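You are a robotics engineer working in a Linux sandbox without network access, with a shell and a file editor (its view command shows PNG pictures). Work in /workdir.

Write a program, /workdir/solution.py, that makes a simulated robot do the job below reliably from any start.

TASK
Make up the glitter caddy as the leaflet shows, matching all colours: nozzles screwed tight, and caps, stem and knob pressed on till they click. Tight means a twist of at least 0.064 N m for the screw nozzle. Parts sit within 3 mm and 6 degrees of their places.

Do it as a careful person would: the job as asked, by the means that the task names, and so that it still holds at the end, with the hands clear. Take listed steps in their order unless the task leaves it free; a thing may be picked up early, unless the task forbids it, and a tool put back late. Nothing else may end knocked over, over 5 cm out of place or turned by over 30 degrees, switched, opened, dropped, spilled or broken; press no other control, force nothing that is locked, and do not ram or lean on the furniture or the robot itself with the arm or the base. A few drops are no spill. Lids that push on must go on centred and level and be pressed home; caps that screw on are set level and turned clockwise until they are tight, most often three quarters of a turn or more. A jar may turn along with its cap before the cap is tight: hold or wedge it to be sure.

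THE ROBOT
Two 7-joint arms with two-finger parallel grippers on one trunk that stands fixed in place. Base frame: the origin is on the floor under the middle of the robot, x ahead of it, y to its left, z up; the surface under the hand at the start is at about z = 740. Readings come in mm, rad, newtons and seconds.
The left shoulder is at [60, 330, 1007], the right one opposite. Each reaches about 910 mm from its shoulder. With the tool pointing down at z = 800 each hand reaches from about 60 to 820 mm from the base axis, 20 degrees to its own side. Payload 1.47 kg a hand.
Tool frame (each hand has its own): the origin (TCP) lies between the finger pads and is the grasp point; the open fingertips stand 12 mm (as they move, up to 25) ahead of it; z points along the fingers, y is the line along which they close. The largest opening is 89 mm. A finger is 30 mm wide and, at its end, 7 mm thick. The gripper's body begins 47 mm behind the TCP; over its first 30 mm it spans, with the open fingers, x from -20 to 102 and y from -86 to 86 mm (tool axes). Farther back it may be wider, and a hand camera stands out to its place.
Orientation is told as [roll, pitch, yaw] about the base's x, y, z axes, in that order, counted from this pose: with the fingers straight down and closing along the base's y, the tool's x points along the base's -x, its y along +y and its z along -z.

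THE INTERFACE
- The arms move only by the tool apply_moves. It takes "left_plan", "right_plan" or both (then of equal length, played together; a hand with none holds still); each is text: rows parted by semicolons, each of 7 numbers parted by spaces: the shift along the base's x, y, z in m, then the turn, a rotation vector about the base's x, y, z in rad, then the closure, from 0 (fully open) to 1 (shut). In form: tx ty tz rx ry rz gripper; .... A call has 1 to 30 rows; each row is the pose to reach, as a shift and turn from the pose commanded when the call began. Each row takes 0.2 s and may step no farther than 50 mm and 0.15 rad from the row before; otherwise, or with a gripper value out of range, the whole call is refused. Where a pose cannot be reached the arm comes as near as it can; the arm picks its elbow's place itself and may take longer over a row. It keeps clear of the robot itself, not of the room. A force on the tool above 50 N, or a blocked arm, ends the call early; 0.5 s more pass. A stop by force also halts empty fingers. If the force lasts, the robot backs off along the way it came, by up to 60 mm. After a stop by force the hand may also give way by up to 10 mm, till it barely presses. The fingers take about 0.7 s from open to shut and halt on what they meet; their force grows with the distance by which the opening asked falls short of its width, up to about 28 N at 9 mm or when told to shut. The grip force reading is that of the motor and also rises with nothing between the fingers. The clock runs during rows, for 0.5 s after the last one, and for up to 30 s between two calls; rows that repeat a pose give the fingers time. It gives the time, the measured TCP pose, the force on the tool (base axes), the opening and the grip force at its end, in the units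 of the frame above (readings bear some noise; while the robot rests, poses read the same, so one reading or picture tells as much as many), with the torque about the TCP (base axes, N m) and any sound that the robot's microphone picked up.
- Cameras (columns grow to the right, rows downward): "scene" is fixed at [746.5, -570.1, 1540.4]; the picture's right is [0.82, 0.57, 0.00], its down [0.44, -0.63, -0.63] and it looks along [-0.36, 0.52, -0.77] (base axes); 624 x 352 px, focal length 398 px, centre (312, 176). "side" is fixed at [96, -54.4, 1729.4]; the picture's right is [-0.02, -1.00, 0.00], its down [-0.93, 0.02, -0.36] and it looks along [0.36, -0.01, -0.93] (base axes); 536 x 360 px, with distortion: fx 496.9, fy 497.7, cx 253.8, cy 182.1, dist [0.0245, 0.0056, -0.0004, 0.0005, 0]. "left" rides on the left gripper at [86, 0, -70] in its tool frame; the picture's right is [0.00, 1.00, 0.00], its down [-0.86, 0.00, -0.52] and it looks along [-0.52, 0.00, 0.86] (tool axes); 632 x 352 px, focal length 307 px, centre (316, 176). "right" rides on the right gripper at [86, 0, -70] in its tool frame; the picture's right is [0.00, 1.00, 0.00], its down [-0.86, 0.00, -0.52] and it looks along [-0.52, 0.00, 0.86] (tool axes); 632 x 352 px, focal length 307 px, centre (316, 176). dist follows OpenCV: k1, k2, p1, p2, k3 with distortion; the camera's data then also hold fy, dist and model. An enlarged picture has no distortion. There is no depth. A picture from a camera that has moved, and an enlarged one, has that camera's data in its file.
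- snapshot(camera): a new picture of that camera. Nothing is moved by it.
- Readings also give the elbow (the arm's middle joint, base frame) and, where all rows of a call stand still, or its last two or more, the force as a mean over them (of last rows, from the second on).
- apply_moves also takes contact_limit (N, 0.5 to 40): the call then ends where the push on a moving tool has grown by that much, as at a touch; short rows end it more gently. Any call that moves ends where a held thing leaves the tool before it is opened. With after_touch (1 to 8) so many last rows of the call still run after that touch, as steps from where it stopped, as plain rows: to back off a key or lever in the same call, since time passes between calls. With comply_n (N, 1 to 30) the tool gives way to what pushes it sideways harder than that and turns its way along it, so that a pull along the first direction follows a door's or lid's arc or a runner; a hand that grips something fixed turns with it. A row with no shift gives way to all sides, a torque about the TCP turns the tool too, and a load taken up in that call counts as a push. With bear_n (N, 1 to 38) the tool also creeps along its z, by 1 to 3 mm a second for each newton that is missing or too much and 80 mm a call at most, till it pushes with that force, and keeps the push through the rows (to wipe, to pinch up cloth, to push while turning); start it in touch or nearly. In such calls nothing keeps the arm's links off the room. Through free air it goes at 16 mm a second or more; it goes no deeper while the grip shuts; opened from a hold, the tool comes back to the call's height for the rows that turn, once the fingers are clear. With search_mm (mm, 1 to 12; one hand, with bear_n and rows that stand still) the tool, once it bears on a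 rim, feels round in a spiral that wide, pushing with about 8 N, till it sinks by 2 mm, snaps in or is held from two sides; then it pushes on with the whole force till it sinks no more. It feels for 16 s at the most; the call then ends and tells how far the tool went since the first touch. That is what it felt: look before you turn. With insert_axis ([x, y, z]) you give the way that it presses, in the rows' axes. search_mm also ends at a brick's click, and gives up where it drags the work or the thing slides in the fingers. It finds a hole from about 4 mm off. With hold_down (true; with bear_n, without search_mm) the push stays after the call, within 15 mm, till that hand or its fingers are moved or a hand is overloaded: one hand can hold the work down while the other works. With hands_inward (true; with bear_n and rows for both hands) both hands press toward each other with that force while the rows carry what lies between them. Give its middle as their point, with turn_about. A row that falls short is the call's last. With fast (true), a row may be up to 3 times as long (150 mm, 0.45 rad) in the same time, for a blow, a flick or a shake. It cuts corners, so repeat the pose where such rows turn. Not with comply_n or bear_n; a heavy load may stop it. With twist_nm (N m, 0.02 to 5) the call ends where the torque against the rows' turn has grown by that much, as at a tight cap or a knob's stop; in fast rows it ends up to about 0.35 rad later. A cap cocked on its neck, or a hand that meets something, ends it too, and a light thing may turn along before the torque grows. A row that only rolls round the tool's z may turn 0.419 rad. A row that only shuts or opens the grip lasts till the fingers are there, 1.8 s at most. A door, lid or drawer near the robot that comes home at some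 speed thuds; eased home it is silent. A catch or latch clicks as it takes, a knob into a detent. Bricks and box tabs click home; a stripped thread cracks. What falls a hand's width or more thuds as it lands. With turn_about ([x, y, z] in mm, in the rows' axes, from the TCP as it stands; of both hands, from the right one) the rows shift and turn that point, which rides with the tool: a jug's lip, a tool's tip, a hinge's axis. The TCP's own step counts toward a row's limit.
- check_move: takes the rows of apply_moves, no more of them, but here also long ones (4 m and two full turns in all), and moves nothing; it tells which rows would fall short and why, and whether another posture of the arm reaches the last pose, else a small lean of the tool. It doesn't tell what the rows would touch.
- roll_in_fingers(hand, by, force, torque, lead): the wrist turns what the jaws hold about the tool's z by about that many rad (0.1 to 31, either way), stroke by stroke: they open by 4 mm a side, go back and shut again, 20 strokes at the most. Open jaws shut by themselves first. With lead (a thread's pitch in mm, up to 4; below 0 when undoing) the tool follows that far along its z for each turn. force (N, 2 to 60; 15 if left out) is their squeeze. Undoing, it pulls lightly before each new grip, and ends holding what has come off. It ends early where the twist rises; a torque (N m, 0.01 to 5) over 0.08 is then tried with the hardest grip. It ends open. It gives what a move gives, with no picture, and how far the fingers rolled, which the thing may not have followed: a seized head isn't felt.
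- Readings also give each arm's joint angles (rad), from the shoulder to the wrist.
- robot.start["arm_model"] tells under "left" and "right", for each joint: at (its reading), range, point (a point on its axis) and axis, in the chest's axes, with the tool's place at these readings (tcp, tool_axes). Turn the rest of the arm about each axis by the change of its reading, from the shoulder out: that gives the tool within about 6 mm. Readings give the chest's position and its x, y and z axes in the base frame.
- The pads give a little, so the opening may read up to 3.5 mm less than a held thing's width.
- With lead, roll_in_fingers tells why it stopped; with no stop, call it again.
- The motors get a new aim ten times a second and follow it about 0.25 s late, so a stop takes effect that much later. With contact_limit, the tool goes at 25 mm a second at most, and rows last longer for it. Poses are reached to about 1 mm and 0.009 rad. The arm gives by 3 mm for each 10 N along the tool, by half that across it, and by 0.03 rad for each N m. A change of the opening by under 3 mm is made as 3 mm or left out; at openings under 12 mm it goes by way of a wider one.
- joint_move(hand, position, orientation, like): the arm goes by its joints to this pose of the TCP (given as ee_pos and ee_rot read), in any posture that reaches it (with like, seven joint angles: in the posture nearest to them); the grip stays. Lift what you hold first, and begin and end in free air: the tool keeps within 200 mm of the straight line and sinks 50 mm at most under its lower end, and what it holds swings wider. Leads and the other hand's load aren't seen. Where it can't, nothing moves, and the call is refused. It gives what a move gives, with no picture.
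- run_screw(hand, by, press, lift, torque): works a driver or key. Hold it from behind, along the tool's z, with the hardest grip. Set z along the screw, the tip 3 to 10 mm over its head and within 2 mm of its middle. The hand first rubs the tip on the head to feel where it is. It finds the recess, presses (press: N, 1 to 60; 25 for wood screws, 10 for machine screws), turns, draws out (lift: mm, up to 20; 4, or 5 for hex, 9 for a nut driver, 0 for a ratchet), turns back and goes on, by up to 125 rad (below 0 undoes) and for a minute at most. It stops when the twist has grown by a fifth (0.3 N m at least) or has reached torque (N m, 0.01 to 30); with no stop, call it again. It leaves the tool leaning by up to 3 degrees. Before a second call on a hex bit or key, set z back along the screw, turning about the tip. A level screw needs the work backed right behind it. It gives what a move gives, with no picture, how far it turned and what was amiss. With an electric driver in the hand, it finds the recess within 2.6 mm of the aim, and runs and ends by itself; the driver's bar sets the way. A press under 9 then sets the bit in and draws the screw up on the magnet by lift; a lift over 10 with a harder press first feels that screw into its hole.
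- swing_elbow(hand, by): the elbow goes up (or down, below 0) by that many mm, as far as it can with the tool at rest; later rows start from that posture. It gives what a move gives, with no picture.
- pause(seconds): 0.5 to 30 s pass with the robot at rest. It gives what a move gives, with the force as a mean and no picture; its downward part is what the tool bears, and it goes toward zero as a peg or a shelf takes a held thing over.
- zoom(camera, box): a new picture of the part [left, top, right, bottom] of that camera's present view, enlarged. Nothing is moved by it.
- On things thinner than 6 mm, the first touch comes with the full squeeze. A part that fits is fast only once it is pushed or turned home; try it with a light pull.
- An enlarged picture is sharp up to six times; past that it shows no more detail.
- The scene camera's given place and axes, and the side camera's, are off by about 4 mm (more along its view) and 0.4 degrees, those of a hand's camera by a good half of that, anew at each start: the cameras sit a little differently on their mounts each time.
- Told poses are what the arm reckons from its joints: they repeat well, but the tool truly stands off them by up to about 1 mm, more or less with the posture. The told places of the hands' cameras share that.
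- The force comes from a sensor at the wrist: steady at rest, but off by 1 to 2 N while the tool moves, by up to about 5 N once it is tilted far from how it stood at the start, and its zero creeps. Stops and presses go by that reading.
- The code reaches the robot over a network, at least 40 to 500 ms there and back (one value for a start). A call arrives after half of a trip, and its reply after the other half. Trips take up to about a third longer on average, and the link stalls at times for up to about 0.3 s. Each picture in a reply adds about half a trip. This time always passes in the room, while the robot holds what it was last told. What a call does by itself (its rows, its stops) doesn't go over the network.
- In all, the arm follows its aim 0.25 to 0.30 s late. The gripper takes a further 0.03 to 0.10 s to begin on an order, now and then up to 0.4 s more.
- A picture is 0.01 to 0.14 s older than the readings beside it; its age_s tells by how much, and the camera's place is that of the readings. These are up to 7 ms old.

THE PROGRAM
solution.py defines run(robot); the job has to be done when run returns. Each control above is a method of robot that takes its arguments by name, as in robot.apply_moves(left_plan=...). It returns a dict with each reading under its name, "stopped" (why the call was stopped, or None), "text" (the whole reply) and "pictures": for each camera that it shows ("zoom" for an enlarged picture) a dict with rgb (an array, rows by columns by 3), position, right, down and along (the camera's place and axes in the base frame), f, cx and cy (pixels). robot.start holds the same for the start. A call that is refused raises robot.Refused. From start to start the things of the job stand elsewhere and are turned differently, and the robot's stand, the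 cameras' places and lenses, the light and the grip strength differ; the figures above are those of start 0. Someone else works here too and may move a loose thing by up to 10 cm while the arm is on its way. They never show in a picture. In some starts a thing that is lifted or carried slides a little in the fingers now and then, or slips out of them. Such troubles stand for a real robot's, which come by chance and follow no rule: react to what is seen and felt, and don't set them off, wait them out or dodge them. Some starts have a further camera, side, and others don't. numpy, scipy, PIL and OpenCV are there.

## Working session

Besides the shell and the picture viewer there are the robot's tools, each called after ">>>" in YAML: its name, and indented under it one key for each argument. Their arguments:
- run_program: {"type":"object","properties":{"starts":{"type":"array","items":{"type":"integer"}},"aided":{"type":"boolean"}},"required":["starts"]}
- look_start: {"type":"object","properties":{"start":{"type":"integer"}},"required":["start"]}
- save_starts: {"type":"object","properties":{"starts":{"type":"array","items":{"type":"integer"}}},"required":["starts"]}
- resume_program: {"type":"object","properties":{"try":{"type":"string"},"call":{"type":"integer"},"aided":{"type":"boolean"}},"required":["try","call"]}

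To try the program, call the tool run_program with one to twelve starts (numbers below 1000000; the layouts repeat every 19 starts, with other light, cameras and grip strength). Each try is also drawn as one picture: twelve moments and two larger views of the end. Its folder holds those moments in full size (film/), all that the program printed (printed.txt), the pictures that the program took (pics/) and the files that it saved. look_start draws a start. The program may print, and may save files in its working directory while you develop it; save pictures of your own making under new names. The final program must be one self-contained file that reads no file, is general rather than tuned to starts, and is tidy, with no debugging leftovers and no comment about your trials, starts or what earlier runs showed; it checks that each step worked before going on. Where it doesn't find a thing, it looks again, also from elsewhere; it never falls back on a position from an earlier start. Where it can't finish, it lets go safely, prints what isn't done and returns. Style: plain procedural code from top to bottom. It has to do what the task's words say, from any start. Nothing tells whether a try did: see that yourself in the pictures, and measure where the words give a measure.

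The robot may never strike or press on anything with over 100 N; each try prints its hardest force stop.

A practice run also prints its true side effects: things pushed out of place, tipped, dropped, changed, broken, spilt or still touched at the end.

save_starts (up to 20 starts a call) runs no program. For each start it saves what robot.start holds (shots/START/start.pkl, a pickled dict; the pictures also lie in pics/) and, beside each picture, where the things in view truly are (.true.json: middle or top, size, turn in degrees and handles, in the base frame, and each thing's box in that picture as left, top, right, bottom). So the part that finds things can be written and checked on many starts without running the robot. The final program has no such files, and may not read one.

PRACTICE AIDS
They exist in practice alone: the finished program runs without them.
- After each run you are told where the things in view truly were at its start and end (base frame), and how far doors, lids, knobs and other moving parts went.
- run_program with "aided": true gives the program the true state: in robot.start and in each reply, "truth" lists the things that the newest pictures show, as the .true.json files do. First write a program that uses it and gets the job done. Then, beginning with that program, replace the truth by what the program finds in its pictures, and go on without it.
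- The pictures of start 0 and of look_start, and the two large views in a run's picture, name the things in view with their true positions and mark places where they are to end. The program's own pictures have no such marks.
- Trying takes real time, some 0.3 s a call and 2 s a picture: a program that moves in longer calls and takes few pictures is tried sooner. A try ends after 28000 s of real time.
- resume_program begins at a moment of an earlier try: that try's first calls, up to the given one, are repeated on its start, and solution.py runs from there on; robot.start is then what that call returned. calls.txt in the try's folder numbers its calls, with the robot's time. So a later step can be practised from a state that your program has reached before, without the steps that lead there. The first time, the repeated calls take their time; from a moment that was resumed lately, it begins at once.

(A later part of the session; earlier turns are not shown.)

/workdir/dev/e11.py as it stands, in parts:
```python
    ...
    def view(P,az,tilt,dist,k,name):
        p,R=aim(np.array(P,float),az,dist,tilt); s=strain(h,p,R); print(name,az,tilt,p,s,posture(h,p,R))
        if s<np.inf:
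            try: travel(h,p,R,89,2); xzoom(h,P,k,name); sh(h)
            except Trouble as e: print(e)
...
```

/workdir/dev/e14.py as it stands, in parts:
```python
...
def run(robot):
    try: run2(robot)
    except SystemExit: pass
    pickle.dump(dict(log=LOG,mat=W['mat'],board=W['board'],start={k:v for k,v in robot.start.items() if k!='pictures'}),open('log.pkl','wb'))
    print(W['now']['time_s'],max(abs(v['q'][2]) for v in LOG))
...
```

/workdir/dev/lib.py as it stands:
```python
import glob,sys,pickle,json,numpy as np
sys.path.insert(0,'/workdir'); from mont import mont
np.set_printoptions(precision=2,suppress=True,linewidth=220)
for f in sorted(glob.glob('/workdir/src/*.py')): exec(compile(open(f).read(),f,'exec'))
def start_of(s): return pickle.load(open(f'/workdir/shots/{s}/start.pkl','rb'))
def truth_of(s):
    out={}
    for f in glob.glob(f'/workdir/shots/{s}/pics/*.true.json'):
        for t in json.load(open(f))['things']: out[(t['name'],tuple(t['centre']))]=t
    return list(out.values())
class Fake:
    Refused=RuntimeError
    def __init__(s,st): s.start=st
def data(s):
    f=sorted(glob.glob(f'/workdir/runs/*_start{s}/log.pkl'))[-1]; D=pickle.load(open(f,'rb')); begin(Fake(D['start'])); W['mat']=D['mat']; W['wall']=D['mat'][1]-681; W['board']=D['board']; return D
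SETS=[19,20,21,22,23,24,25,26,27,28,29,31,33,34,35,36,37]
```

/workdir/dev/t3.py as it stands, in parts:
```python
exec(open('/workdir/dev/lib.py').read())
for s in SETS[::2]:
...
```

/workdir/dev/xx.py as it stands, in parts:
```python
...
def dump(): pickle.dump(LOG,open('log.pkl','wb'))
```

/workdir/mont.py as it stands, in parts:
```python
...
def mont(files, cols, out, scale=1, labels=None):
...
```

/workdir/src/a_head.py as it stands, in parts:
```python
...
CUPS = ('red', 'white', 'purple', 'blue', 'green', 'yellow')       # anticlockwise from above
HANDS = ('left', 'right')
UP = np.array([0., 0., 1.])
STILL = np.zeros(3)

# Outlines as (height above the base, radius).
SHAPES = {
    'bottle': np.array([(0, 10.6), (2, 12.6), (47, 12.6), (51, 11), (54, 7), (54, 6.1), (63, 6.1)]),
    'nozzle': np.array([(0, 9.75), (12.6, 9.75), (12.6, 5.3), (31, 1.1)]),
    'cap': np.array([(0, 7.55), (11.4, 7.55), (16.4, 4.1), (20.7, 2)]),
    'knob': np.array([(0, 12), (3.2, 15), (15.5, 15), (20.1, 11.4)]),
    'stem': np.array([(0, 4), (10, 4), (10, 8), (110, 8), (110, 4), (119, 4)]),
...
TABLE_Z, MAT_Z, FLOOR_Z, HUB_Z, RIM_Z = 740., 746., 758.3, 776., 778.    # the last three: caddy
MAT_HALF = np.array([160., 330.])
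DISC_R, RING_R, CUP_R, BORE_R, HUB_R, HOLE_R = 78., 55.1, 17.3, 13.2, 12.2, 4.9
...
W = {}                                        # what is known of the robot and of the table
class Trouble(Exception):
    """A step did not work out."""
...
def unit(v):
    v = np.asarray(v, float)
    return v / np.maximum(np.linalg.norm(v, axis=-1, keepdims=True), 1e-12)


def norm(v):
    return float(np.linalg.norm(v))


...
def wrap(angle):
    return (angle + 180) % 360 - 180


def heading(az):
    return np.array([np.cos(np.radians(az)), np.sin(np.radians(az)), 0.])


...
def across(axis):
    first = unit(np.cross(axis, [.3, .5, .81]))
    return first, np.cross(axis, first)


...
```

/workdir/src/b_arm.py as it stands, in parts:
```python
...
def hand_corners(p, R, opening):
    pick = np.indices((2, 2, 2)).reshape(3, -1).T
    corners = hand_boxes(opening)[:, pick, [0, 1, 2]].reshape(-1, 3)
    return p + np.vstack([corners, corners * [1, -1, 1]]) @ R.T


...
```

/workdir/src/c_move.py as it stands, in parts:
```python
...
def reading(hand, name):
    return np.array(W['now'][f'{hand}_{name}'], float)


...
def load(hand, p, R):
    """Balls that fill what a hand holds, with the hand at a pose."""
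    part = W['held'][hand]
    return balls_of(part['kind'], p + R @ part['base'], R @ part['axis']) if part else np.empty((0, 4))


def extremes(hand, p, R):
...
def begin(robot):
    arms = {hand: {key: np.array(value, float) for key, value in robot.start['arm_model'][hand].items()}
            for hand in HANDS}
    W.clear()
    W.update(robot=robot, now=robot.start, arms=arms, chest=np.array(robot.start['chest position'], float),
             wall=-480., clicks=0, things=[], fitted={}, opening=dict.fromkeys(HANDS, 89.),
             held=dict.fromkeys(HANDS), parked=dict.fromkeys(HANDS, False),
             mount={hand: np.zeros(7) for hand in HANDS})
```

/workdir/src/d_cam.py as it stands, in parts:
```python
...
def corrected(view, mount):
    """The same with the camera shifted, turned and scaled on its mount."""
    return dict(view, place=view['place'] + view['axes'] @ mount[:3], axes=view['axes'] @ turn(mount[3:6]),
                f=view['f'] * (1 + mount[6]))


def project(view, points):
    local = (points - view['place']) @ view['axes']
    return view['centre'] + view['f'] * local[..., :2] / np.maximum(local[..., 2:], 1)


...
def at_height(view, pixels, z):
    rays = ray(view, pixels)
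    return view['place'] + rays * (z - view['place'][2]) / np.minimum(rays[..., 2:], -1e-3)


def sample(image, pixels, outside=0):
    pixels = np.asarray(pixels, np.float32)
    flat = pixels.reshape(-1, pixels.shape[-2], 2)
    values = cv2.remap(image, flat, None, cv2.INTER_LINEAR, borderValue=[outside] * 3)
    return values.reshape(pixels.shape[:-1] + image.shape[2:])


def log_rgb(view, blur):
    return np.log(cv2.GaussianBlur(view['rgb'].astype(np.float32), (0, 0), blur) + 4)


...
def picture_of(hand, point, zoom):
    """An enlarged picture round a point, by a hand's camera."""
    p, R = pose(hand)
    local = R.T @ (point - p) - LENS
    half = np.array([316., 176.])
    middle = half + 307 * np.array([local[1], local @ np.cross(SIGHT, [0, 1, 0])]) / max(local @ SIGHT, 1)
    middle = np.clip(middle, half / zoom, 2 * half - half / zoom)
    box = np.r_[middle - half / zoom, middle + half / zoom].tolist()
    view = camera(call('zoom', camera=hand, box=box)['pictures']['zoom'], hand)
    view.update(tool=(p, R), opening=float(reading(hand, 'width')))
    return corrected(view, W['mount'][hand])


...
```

View /workdir/v/a.png

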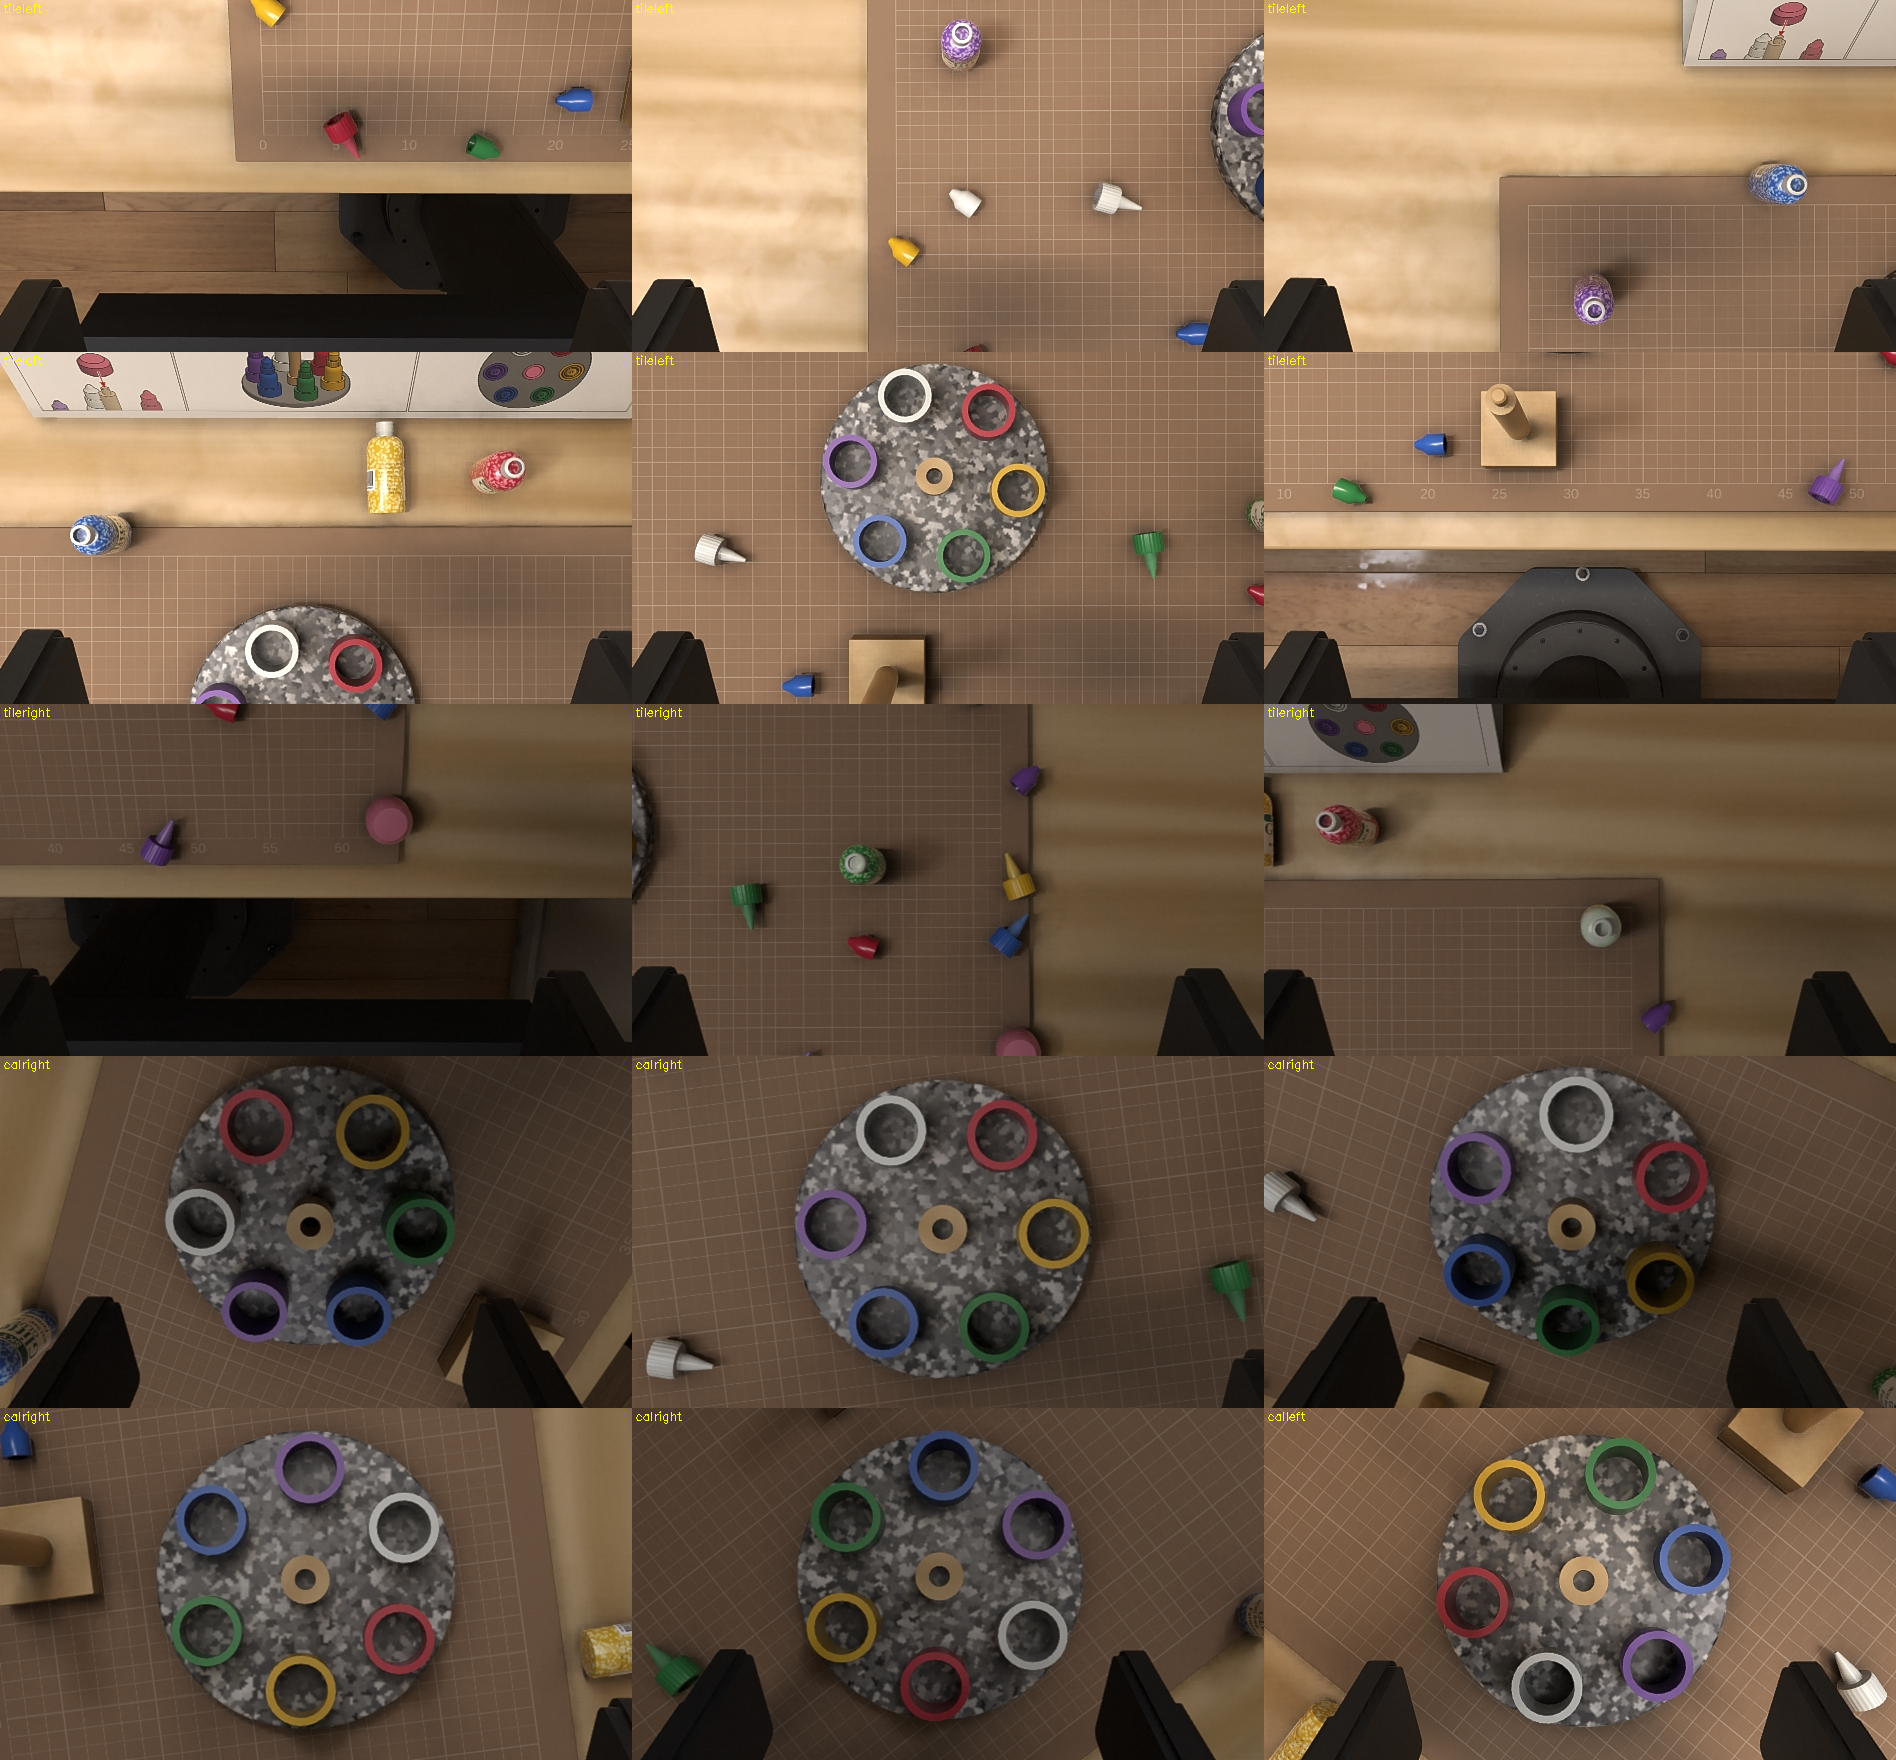

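```bash
cd /workdir && cat > dev/t4.py <<'E'
exec(open('/workdir/dev/lib.py').read())
H=np.zeros((3,700,900))
uv=np.stack(np.meshgrid(np.arange(632),np.arange(352)),-1)
for s in SETS:
    D=data(s)
    for v in D['log']:
        if v['name']!='tile': continue
        L=log_rgb(v,1); P=at_height(v,uv,746)-W['mat']
        on=(np.abs(P[...,:2])<MAT_HALF-8).all(-1)
        C=np.stack([L[...,0]-L[...,1],L[...,2]-L[...,1]],-1)
        ok=(P[...,0]>-180)&(P[...,0]<195)&(np.linalg.norm(P[...,:2]-[40,0],axis=-1)>115)&(uv[...,1]<260)
        C=C-np.median(C[on],0); c=C[ok]
        i=np.clip((350-c[:,1]*250).astype(int),0,699); j=np.clip((350+c[:,0]*250).astype(int),0,899)
        np.add.at(H[0],(i,j),1)
im=cv2.applyColorMap((np.clip(np.log1p(H[0])/9,0,1)*255).astype('u1'),cv2.COLORMAP_TURBO)
for k in range(-7,11):
    cv2.line(im,(350+k*50,0),(350+k*50,700),(90,90,90),1); cv2.line(im,(0,350+k*50),(900,350+k*50),(90,90,90),1)
    cv2.putText(im,'%.1f'%(k*.2),(352+k*50,12),0,.4,(255,255,255)); cv2.putText(im,'%.1f'%(-k*.2),(2,348+k*50),0,.4,(255,255,255))
cv2.imwrite('v/a.png',cv2.resize(im,None,fx=1.4,fy=1.4))
E
python3 dev/t4.py
```

```text
(no output)
```

View /workdir/v/a.png

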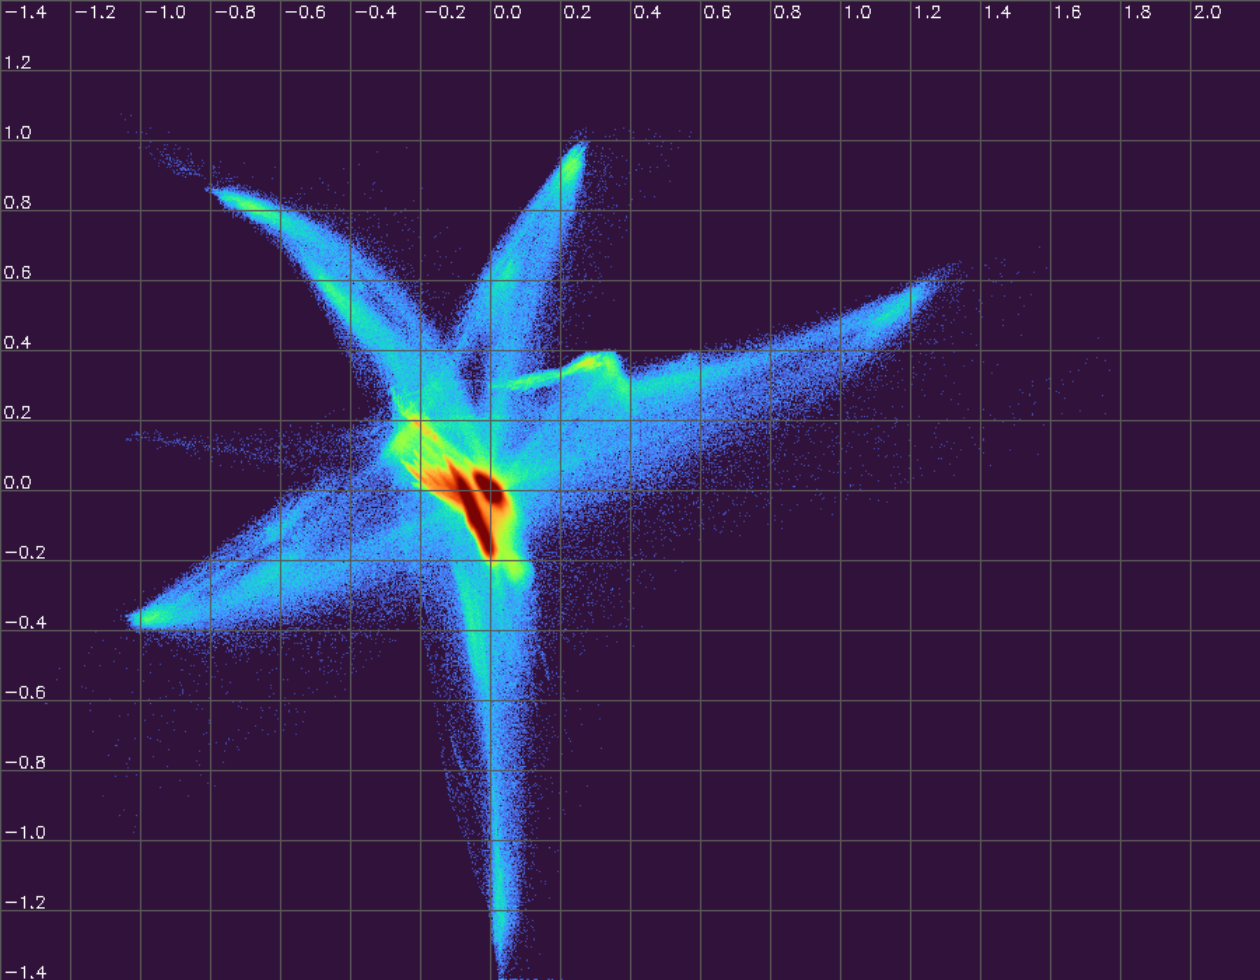

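```bash
cd /workdir && cat > src/e_caddy.py <<'E'
# ---------------------------------------------------------------- colours and outlines

def pixel_grid(view):
    return np.stack(np.meshgrid(*map(np.arange, view['rgb'].shape[1::-1])), -1)


def on_mat(points, margin=0.):
    return (np.abs(points[..., :2] - W['mat'][:2]) < MAT_HALF + margin).all(-1)


def hues(view):
    """For each pixel, log(red / green) and log(blue / green), counted from those of the mat."""
    logs = log_rgb(view, 1.)
    ratios = logs[..., ::2] - logs[..., 1:2]
    if view['hand'] not in W['tint']:
        W['tint'][view['hand']] = np.median(ratios[on_mat(at_height(view, pixel_grid(view), MAT_Z))], axis=0)
    return ratios - W['tint'][view['hand']]


def likeness(view):
    """For each colour, a picture that runs from -1 (surely not it) to 1; 'any' stands for all of them."""
    if 'likeness' in view:
        return view['likeness']
    a, b = cv2.split(hues(view))
    a = np.where(view['rgb'][..., 0] > 244, np.maximum(a, -.1 - .45 * b), a)
    pale = .83 * b - .55 * a
    around = cv2.medianBlur(np.clip(pale[::4, ::4] * 400 + 100, 0, 255).astype(np.uint8), 41)
    around = (cv2.resize(around, pale.shape[::-1]).astype(np.float32) - 100) / 400
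    pale -= np.clip(around + .09, .15, .23)
    some = np.max([.95 * a + .3 * b - .15, .3 * a + .95 * b - .14, -.93 * a - .37 * b - .18, -b - .3, pale], axis=0)
    hue, depth = np.degrees(np.arctan2(b - .19, a + .23)), np.hypot(b - .19, a + .23)
    maps = {'any': some / .05, 'white': np.minimum(pale / .04, (.2 - depth) / .04)}
    for colour, (middle, spread, least, most) in HUES.items():
        maps[colour] = np.min([some / .05, (spread - np.abs(wrap(hue - middle))) / 5,
                               (depth - least) / .06, (most - depth) / .06], axis=0)
    maps['wood'] = np.minimum((-a - b - .07) / .03, -some / .05)
    view['likeness'] = {name: np.clip(values, -1, 1).astype(np.float32) for name, values in maps.items()}
    return view['likeness']


def circle(centre, radius, axis=UP, count=32):
    angles = np.arange(count)[:, None] * 2 * np.pi / count
    first, second = across(axis)
    return centre + radius * (np.cos(angles) * first + np.sin(angles) * second)


def pieces_of(kind, base, axis, grown=0.):
    """Sets of points whose convex hulls make up a part."""
    shape = SHAPES[kind]
    rings = base + shape[:, :1, None] * axis + (shape[:, 1:, None] + grown) * circle(STILL, 1, axis)
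    rings[0] -= grown * axis
    rings[-1] += grown * axis
    steps = np.flatnonzero(np.diff(shape[:, 0]) == 0) + 1
    return [piece.reshape(-1, 3) for piece in np.split(rings, steps)]


def paint(view, pieces, window=None):
    """The share of each pixel that some convex bodies cover."""
    left, top, right, bottom = window or (0, 0, *view['rgb'].shape[1::-1])
    canvas = np.zeros((bottom - top, right - left), np.uint8)
    for points in pieces:
        pixels = np.clip(project(view, points) - (left, top), -2000, 2000)
        cv2.fillConvexPoly(canvas, cv2.convexHull((pixels * 16).round().astype(np.int32)), 255, cv2.LINE_AA, 4)
    return canvas.astype(np.float32) / 255


def finger_pieces(view):
    p, R = view['tool']
    corners = hand_corners(p, R, view['opening']).reshape(2, -1, 8, 3)[:, :3].reshape(-1, 8, 3)
    return [box + 2 * unit(box - box.mean(0)) for box in corners]


def covered(view, things):
    """The pixels behind the fingers or some things."""
    pieces = finger_pieces(view) + view['load']
    for thing in things:
        pieces += pieces_of(thing['kind'], thing['base'], thing['axis'], 1.5)
    return paint(view, pieces) > 0


# ---------------------------------------------------------------- the caddy

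def cup(colour, caddy=None):
    """The middle of a cup's floor; the caddy is given by x, y and the bearing of its red cup."""
    x, y, yaw = W['caddy'] if caddy is None else caddy
    return np.array([x, y, FLOOR_Z]) + RING_R * heading(yaw + 60 * CUPS.index(colour))


def seat(kind, colour):
    """Where the base of a part belongs."""
    return np.r_[cup(colour)[:2] if colour in CUPS else W['caddy'][:2], SEAT_Z[kind]]


def put_caddy(caddy):
    W['caddy'] = np.array(caddy, float)
    for thing in W['fitted'].values():
        thing['base'] = np.r_[seat(thing['kind'], thing['colour'])[:2], thing['base'][2]]


def rough_caddy(view):
    """The caddy's pose that best explains the coloured rings in a picture, and how well (up to 1)."""
    steps = np.arange(-250, 251, 2.)
    plane = at_height(view, view['centre'] * 0 + (316, 176), RIM_Z) + np.stack(np.meshgrid(steps, steps, 0., indexing='ij'), -1)[:, :, 0]
    radii = np.hypot(*np.mgrid[-18:19:2, -18:19:2])
    ring = ((radii > BORE_R) & (radii < CUP_R)).astype(np.float32)
    fills = {colour: cv2.filter2D(sample(np.maximum(likeness(view)[colour], 0), project(view, plane)), -1, ring / ring.sum())
             for colour in CUPS if colour != 'white'}
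    found = []
    for yaw in range(0, 360, 3):
        score = sum(np.roll(fill, -(cup(colour, (0, 0, yaw))[:2] / 2).round().astype(int), (0, 1))
                    for colour, fill in fills.items()) / len(fills)
        found.append((score.max(), (*plane[np.unravel_index(score.argmax(), score.shape)][:2], yaw)))
    return max(found)[::-1]


def caddy_rings(caddy):
    """Points on the edges of the cups' rims and of the hub, and the way that the edges run."""
    rings = [(cup(colour, caddy) + UP * (RIM_Z - FLOOR_Z), radius) for colour in CUPS for radius in (CUP_R, BORE_R)]
    rings += [(np.r_[caddy[:2], HUB_Z], radius) for radius in (HUB_R, HOLE_R)]
    return np.vstack([circle(*ring) for ring in rings]), np.tile(np.cross(UP, circle(STILL, 1)), (len(rings), 1))


def edges_near(view, points, tangents, reach, hidden):
    """The edges next to some points in a picture: where they are, their normals and their weights."""
    pixels = project(view, points)
    along = unit(project(view, points + .1 * tangents) - pixels)
    normals, steps = along[:, ::-1] * [1, -1], np.arange(-reach, reach + .1, .5)
    lines = pixels[:, None] + normals[:, None] * steps[:, None]
    image = np.sqrt(view['rgb'] / np.float32(255))
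    profiles = sum(sample(image, lines + k * along[:, None]) for k in (-1, 0, 1)) / 3
    slopes = np.linalg.norm(gaussian_filter1d(profiles, 1.5, axis=1, order=1, mode='nearest'), axis=2)
    peak = np.argmax((slopes * np.exp(-.5 * (steps / reach) ** 2))[:, 1:-1], axis=1) + 1
    before, top, after = (slopes[np.arange(len(peak)), peak + k] for k in (-1, 0, 1))
    offsets = steps[peak] + np.clip((before - after) / np.minimum(before - 2 * top + after, -1e-9), -2, 2) / 4
    free = sample(hidden.astype(np.float32), lines + along[:, None], 1).max(1) == 0
    return pixels + normals * offsets[:, None], normals, np.minimum(top / .012, 1) * free


def misfit(view, points, edges):
    found, normals, weights = edges
    return ((project(view, points) - found) * normals).sum(1) * weights


def fit_caddy(view):
    """The caddy's pose in a picture, and the edges that it rests on."""
    caddy, score = rough_caddy(view)
    if score < .4:
        raise Trouble('the caddy is not in the picture')
    scale = view['f'] / norm(np.r_[caddy[:2], RIM_Z] - view['place'])
    for reach in (2, 2, 1.6, 1.3, 1.3):
        others = [dict(thing, base=np.r_[cup(thing['colour'], caddy)[:2] if thing['colour'] in CUPS else caddy[:2],
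                                         thing['base'][2]]) for thing in W['fitted'].values()]
        edges = edges_near(view, *caddy_rings(caddy), reach * scale, covered(view, others))
        fit = least_squares(lambda x: misfit(view, caddy_rings(x)[0], edges), caddy, loss='cauchy', f_scale=.2 * reach * scale)
        caddy = fit.x
    view['agree'] = ((np.abs(fit.fun) < .3 * scale) & (edges[2] > .3)).sum() / max((edges[2] > .3).sum(), 1), (edges[2] > .3).sum(), score
    return caddy, edges


def solve_mount(views):
    """How a camera sits on its hand, from pictures of the caddy; also how far they then disagree."""
    fits = [fit_caddy(view) for view in views]

    def residuals(x):
        points, slack = caddy_rings(x[7:10])[0], x[10:].reshape(-1, 3)
        seen = [misfit(corrected(view, x[:7]), points + off, fit[1]) for view, fit, off in zip(views, fits, slack)]
        return np.concatenate(seen + [x[:3] / 2, x[3:6] / .004, x[6:7] / .01, slack.ravel() / .4])

    x = least_squares(residuals, np.r_[np.zeros(7), fits[0][0], np.zeros(3 * len(views))], x_scale='jac').x
    return x[:7], x[7:10], x[10:].reshape(-1, 3)

E
python3 - <<'E'
s=open('/workdir/src/a_head.py').read()
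s=s.replace("MAT_HALF =","""SEAT_Z = dict(bottle=FLOOR_Z, nozzle=810.5, cap=824.3, stem=758.7, knob=869.4)    # when at home
MAT_HALF =""")
s=s.replace("# Outlines as","""# Colours as seen from white: hue, its spread, and the least and the most depth.
HUES = dict(red=(8, 22, .62, 9), pink=(20, 11, .22, .72), purple=(60, 27, .25, 9), blue=(128, 35, .22, 9),
            green=(212, 33, .28, 9), yellow=(283, 24, .55, 9))

# Outlines as""")
open('/workdir/src/a_head.py','w').write(s)
s=open('/workdir/src/c_move.py').read()
s=s.replace("fitted={},","fitted={}, tint={},")
open('/workdir/src/c_move.py','w').write(s)
s=open('/workdir/src/d_cam.py').read()
s=s.replace("""    view.update(tool=(p, R), opening=float(reading(hand, 'width')))
""","""    part = W['held'][hand]
    view.update(tool=(p, R), opening=float(reading(hand, 'width')),
                load=pieces_of(part['kind'], p + R @ part['base'], R @ part['axis'], 4) if part else [])
""")
open('/workdir/src/d_cam.py','w').write(s)
s=open('/workdir/dev/lib.py').read()
s=s.replace("W['board']=D['board']; return D","W['board']=D['board']; [v.setdefault('load',[]) for v in D['log']]; return D")
open('/workdir/dev/lib.py','w').write(s)
E
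cat > dev/t5.py <<'E'
exec(open('/workdir/dev/lib.py').read())
import time
M={}
for s in SETS:
    D=data(s); cad=[t for t in D['start']['truth'] if 'caddy' in t['name']][0]
    for h in HANDS:
        V=[v for v in D['log'] if v['name']=='cal' and v['hand']==h]
        if len(V)<4: continue
        hues(V[1]); t=time.time(); m,c,sl=solve_mount(V); M[s,h]=m
        print(s,h[0],m[:3],np.degrees(m[3:6]),'%.1f%%'%(m[6]*100),'err',c[:2]-cad['centre'][:2],round(wrap(c[2]-cad['yaw']),1),'slack',np.abs(sl).max(0),'agree',np.min([v['agree'] for v in V],0),round(time.time()-t,1))
pickle.dump(M,open('dev/mounts.pkl','wb'))
E
python3 dev/t5.py
```

```text
19 l [ 0.26  0.28 -2.19] [-0.1   0.11 -0.04] -0.1% err [0.09 0.01] 60.1 slack [0.21 0.25 0.15] agree [  0.32 448.     0.73] 1.4
19 r [ 1.09 -0.72 -1.8 ] [-0.09  0.03  0.06] 0.0% err [-0.32  0.2 ] 60.1 slack [0.2  0.12 0.19] agree [  0.44 448.     0.79] 1.2
20 r [ 0.67  0.5  -1.07] [0.04 0.24 0.  ] 0.0% err [-1.69 -0.24] 59.7 slack [0.32 0.2  0.24] agree [  0.58 448.     0.61] 1.2
21 r [ 0.9  -1.47  2.72] [-0.01 -0.19  0.  ] 0.1% err [ 0.66 -0.52] 60.4 slack [0.34 0.69 0.26] agree [  0.29 448.     0.84] 1.3
22 r [0.87 1.27 0.01] [ 0.17  0.21 -0.03] -1.2% err [0.33 0.57] 59.9 slack [0.37 0.67 0.47] agree [  0.23 436.     0.6 ] 2.2
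23 l [ 1.79 -1.33 -1.61] [-0.14  0.07 -0.01] -0.1% err [-0.43 -0.29] 60.1 slack [0.27 0.23 0.24] agree [  0.41 448.     0.78] 1.1
23 r [ 0.41 -2.4  -2.07] [-0.03 -0.04 -0.04] -0.6% err [-0.45  0.2 ] 60.1 slack [0.42 0.22 0.47] agree [  0.21 448.     0.62] 2.3
24 l [-0.27  3.12  5.83] [ 0.14 -0.25 -0.04] -2.8% err [1.11 0.06] 60.0 slack [0.78 1.37 0.26] agree [  0.2 438.    0.5] 2.4
24 r [0.72 0.26 0.27] [-0.03  0.04 -0.01] 0.1% err [-0.31 -0.9 ] 60.1 slack [0.39 0.08 0.07] agree [  0.93 448.     0.81] 1.0
25 r [-2.05  0.59 -1.43] [-0.17 -0.09  0.03] 0.1% err [0.49 0.38] 60.1 slack [0.2  0.14 0.22] agree [  0.54 448.     0.78] 1.1
26 r [-3.41 -0.79 -1.69] [-0.04 -0.18  0.01] -0.2% err [-0.46 -0.96] 60.1 slack [0.21 0.26 0.18] agree [  0.37 448.     0.73] 1.4
27 l [-4.43 -1.16  0.02] [ 0.04  0.99 -0.41] 0.9% err [ 0.36 -0.16] 60.3 slack [2.28 2.13 1.59] agree [  0.3  429.     0.59] 1.3
27 r [-1.73 -1.59 -0.58] [ 0.11  0.   -0.07] -0.2% err [0.67 0.51] 60.3 slack [0.28 0.5  0.31] agree [  0.58 448.     0.53] 1.2
28 l [-0.96  1.3   2.03] [-0.06  0.06  0.04] -0.0% err [0.01 0.53] 59.8 slack [0.17 0.32 0.15] agree [  0.53 447.     0.81] 1.1
28 r [-1.88  2.38  1.22] [ 0.05 -0.06 -0.  ] 0.1% err [0.52 0.2 ] 60.1 slack [0.12 0.2  0.15] agree [  0.64 448.     0.83] 1.1
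29 l [ 1.32 -1.46 -2.23] [-0.04  0.23  0.02] -0.3% err [-0.24  0.53] 60.5 slack [0.28 0.12 0.13] agree [  0.25 448.     0.62] 1.6
29 r [-2.02  0.75  1.91] [ 0.13 -0.03 -0.01] 0.2% err [0.01 0.19] 60.1 slack [0.39 0.4  0.16] agree [  0.43 448.     0.76] 1.1
31 l [-1.17 -0.02 -0.03] [-0.17 -0.23 -0.03] -0.0% err [0.67 0.15] 59.9 slack [0.25 0.22 0.07] agree [  0.85 448.     0.82] 1.0
31 r [-1.34 -2.4  -2.48] [-0.06 -0.12 -0.12] -0.3% err [-0.24 -0.24] 60.1 slack [0.11 0.28 0.22] agree [  0.27 448.     0.69] 1.6
33 l [ 0.52 -1.82  1.56] [-0.06  0.02 -0.01] 0.1% err [0.25 0.42] 60.2 slack [0.21 0.17 0.08] agree [  0.44 448.     0.8 ] 1.2
33 r [-2.09  1.42 -0.43] [-0.15 -0.05 -0.02] -0.0% err [-0.48 -0.65] 60.1 slack [0.31 0.18 0.17] agree [  0.69 448.     0.76] 1.1
34 l [-0.64  0.33  0.21] [0.08 0.11 0.07] 0.1% err [-0.27  0.11] 60.4 slack [0.16 0.15 0.07] agree [  0.93 448.     0.83] 1.2
34 r [-1.15  0.41 -1.45] [-0.08  0.03  0.03] -0.2% err [ 0.94 -0.67] 60.0 slack [0.4  0.65 0.49] agree [  0.33 448.     0.76] 1.3
35 l [-2.74 -0.08 -0.47] [-0.04  0.16  0.01] -0.0% err [-0.23  0.16] 60.2 slack [0.14 0.12 0.1 ] agree [  0.84 448.     0.78] 1.1
35 r [-0.84  0.41  2.3 ] [0.14 0.4  0.15] 0.0% err [0.53 0.47] 60.0 slack [0.31 0.24 0.1 ] agree [  0.44 448.     0.86] 1.2
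36 l [ 0.88 -1.7   0.03] [ 0.19 -0.18 -0.05] 0.0% err [-1.06 -0.77] 60.1 slack [0.22 0.44 0.17] agree [  0.8  448.     0.81] 0.9
36 r [-0.39 -0.52 -1.89] [ 0.03  0.03 -0.16] -0.1% err [0.19 0.11] 59.8 slack [0.29 0.29 0.37] agree [  0.44 448.     0.78] 1.3
37 l [-2.11  0.59  1.13] [-0.13 -0.03  0.01] 0.1% err [ 0.04 -0.64] 60.2 slack [0.13 0.14 0.2 ] agree [  0.61 448.     0.82] 1.1
37 r [ 3.68  2.38 -0.14] [ 0.   -0.02 -0.14] -1.1% err [-0.9 -0.3] 60.5 slack [0.65 0.63 0.61] agree [  0.23 438.     0.77] 2.2
```

```bash
cd /workdir && python3 - <<'E'
s=open('/workdir/src/e_caddy.py').read()
s=s.replace("""        edges = edges_near(view, *caddy_rings(caddy), reach * scale, covered(view, others))
        fit = least_squares(lambda x: misfit(view, caddy_rings(x)[0], edges), caddy, loss='cauchy', f_scale=.2 * reach * scale)
        caddy = fit.x
""","""        points, tangents = caddy_rings(caddy)
        edges = edges_near(view, points + lift * UP, tangents, reach * scale, covered(view, others))
        fit = least_squares(lambda x: np.r_[misfit(view, caddy_rings(x[:3])[0] + x[3] * UP, edges), x[3]][:-1],
                            np.r_[caddy, lift], loss='cauchy', f_scale=.2 * reach * scale)
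        caddy, lift = fit.x[:3], fit.x[3]
""").replace("    for reach in (2, 2, 1.6, 1.3, 1.3):","    lift = 0.\n    for reach in (2, 2, 1.6, 1.3, 1.3):").replace("(edges[2] > .3).sum(), score","(edges[2] > .3).sum(), score; view['fit']=caddy,lift,edges")
open('/workdir/src/e_caddy.py','w').write(s)
E
cat > dev/t5.py <<'E'
exec(open('/workdir/dev/lib.py').read())
import time
M={}; allv=[]
for s in SETS:
    D=data(s); cad=[t for t in D['start']['truth'] if 'caddy' in t['name']][0]
    for h in HANDS:
        V=[v for v in D['log'] if v['name']=='cal' and v['hand']==h]
        if len(V)<4: continue
        hues(V[1]); t=time.time(); m,c,sl=solve_mount(V); M[s,h]=m; allv+=[(v['agree'][0],s,v) for v in V]
        if np.min([v['agree'][0] for v in V])<.8 or np.abs(sl).max()>.5: print(s,h[0],m[:3],np.degrees(m[3:6]),'%.1f%%'%(m[6]*100),'err',c[:2]-cad['centre'][:2],'slack',np.abs(sl).max(0),'agree',np.array([v['agree'][0] for v in V]))
pickle.dump(M,open('dev/mounts.pkl','wb'))
def dots(v,uv,k=1.5,col=(0,255,0),im=None):
    im=cv2.resize(v['rgb'][...,::-1],None,fx=k,fy=k,interpolation=cv2.INTER_CUBIC) if im is None else im
    for u,w in (uv+.5)*k-.5: cv2.circle(im,(int(u*16),int(w*16)),14,col,-1,cv2.LINE_AA,4)
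    return im
allv.sort(key=lambda x:x[0])
mont([dots(v,project(v,caddy_rings(v['fit'][0])[0]+v['fit'][1]*UP),1.8)[:,250:900] for a,s,v in allv[:6]],3,'v/a.png',1,['%d %.2f'%(s,a) for a,s,v in allv[:6]])
E
python3 dev/t5.py
```

```text
21 r [ 1.01 -1.79  3.23] [-0.07 -0.21 -0.02] 0.1% err [ 0.63 -0.55] slack [0.36 0.63 0.27] agree [0.81 0.83 0.87 0.8  0.83]
23 r [ 0.61 -1.87 -5.01] [ 0.09 -0.08 -0.  ] -0.1% err [-0.38  0.22] slack [0.36 0.13 0.58] agree [0.85 0.83 0.89 0.82 0.86]
27 l [-4.19 -1.54  0.71] [-0.03  0.94 -0.35] 0.8% err [ 0.41 -0.1 ] slack [2.28 2.09 1.48] agree [0.91 0.3  0.89 0.9 ]
34 r [-1.07  0.67 -2.81] [-0.02  0.    0.2 ] 0.0% err [ 0.95 -0.62] slack [0.35 0.64 0.5 ] agree [0.93 0.94 0.93 0.93 0.94]
37 r [ 3.72  2.45 -4.53] [ 0.   -0.02 -0.13] -0.3% err [-0.96 -0.34] slack [0.55 0.63 0.33] agree [0.96 0.95 0.94 0.93 0.93]
```

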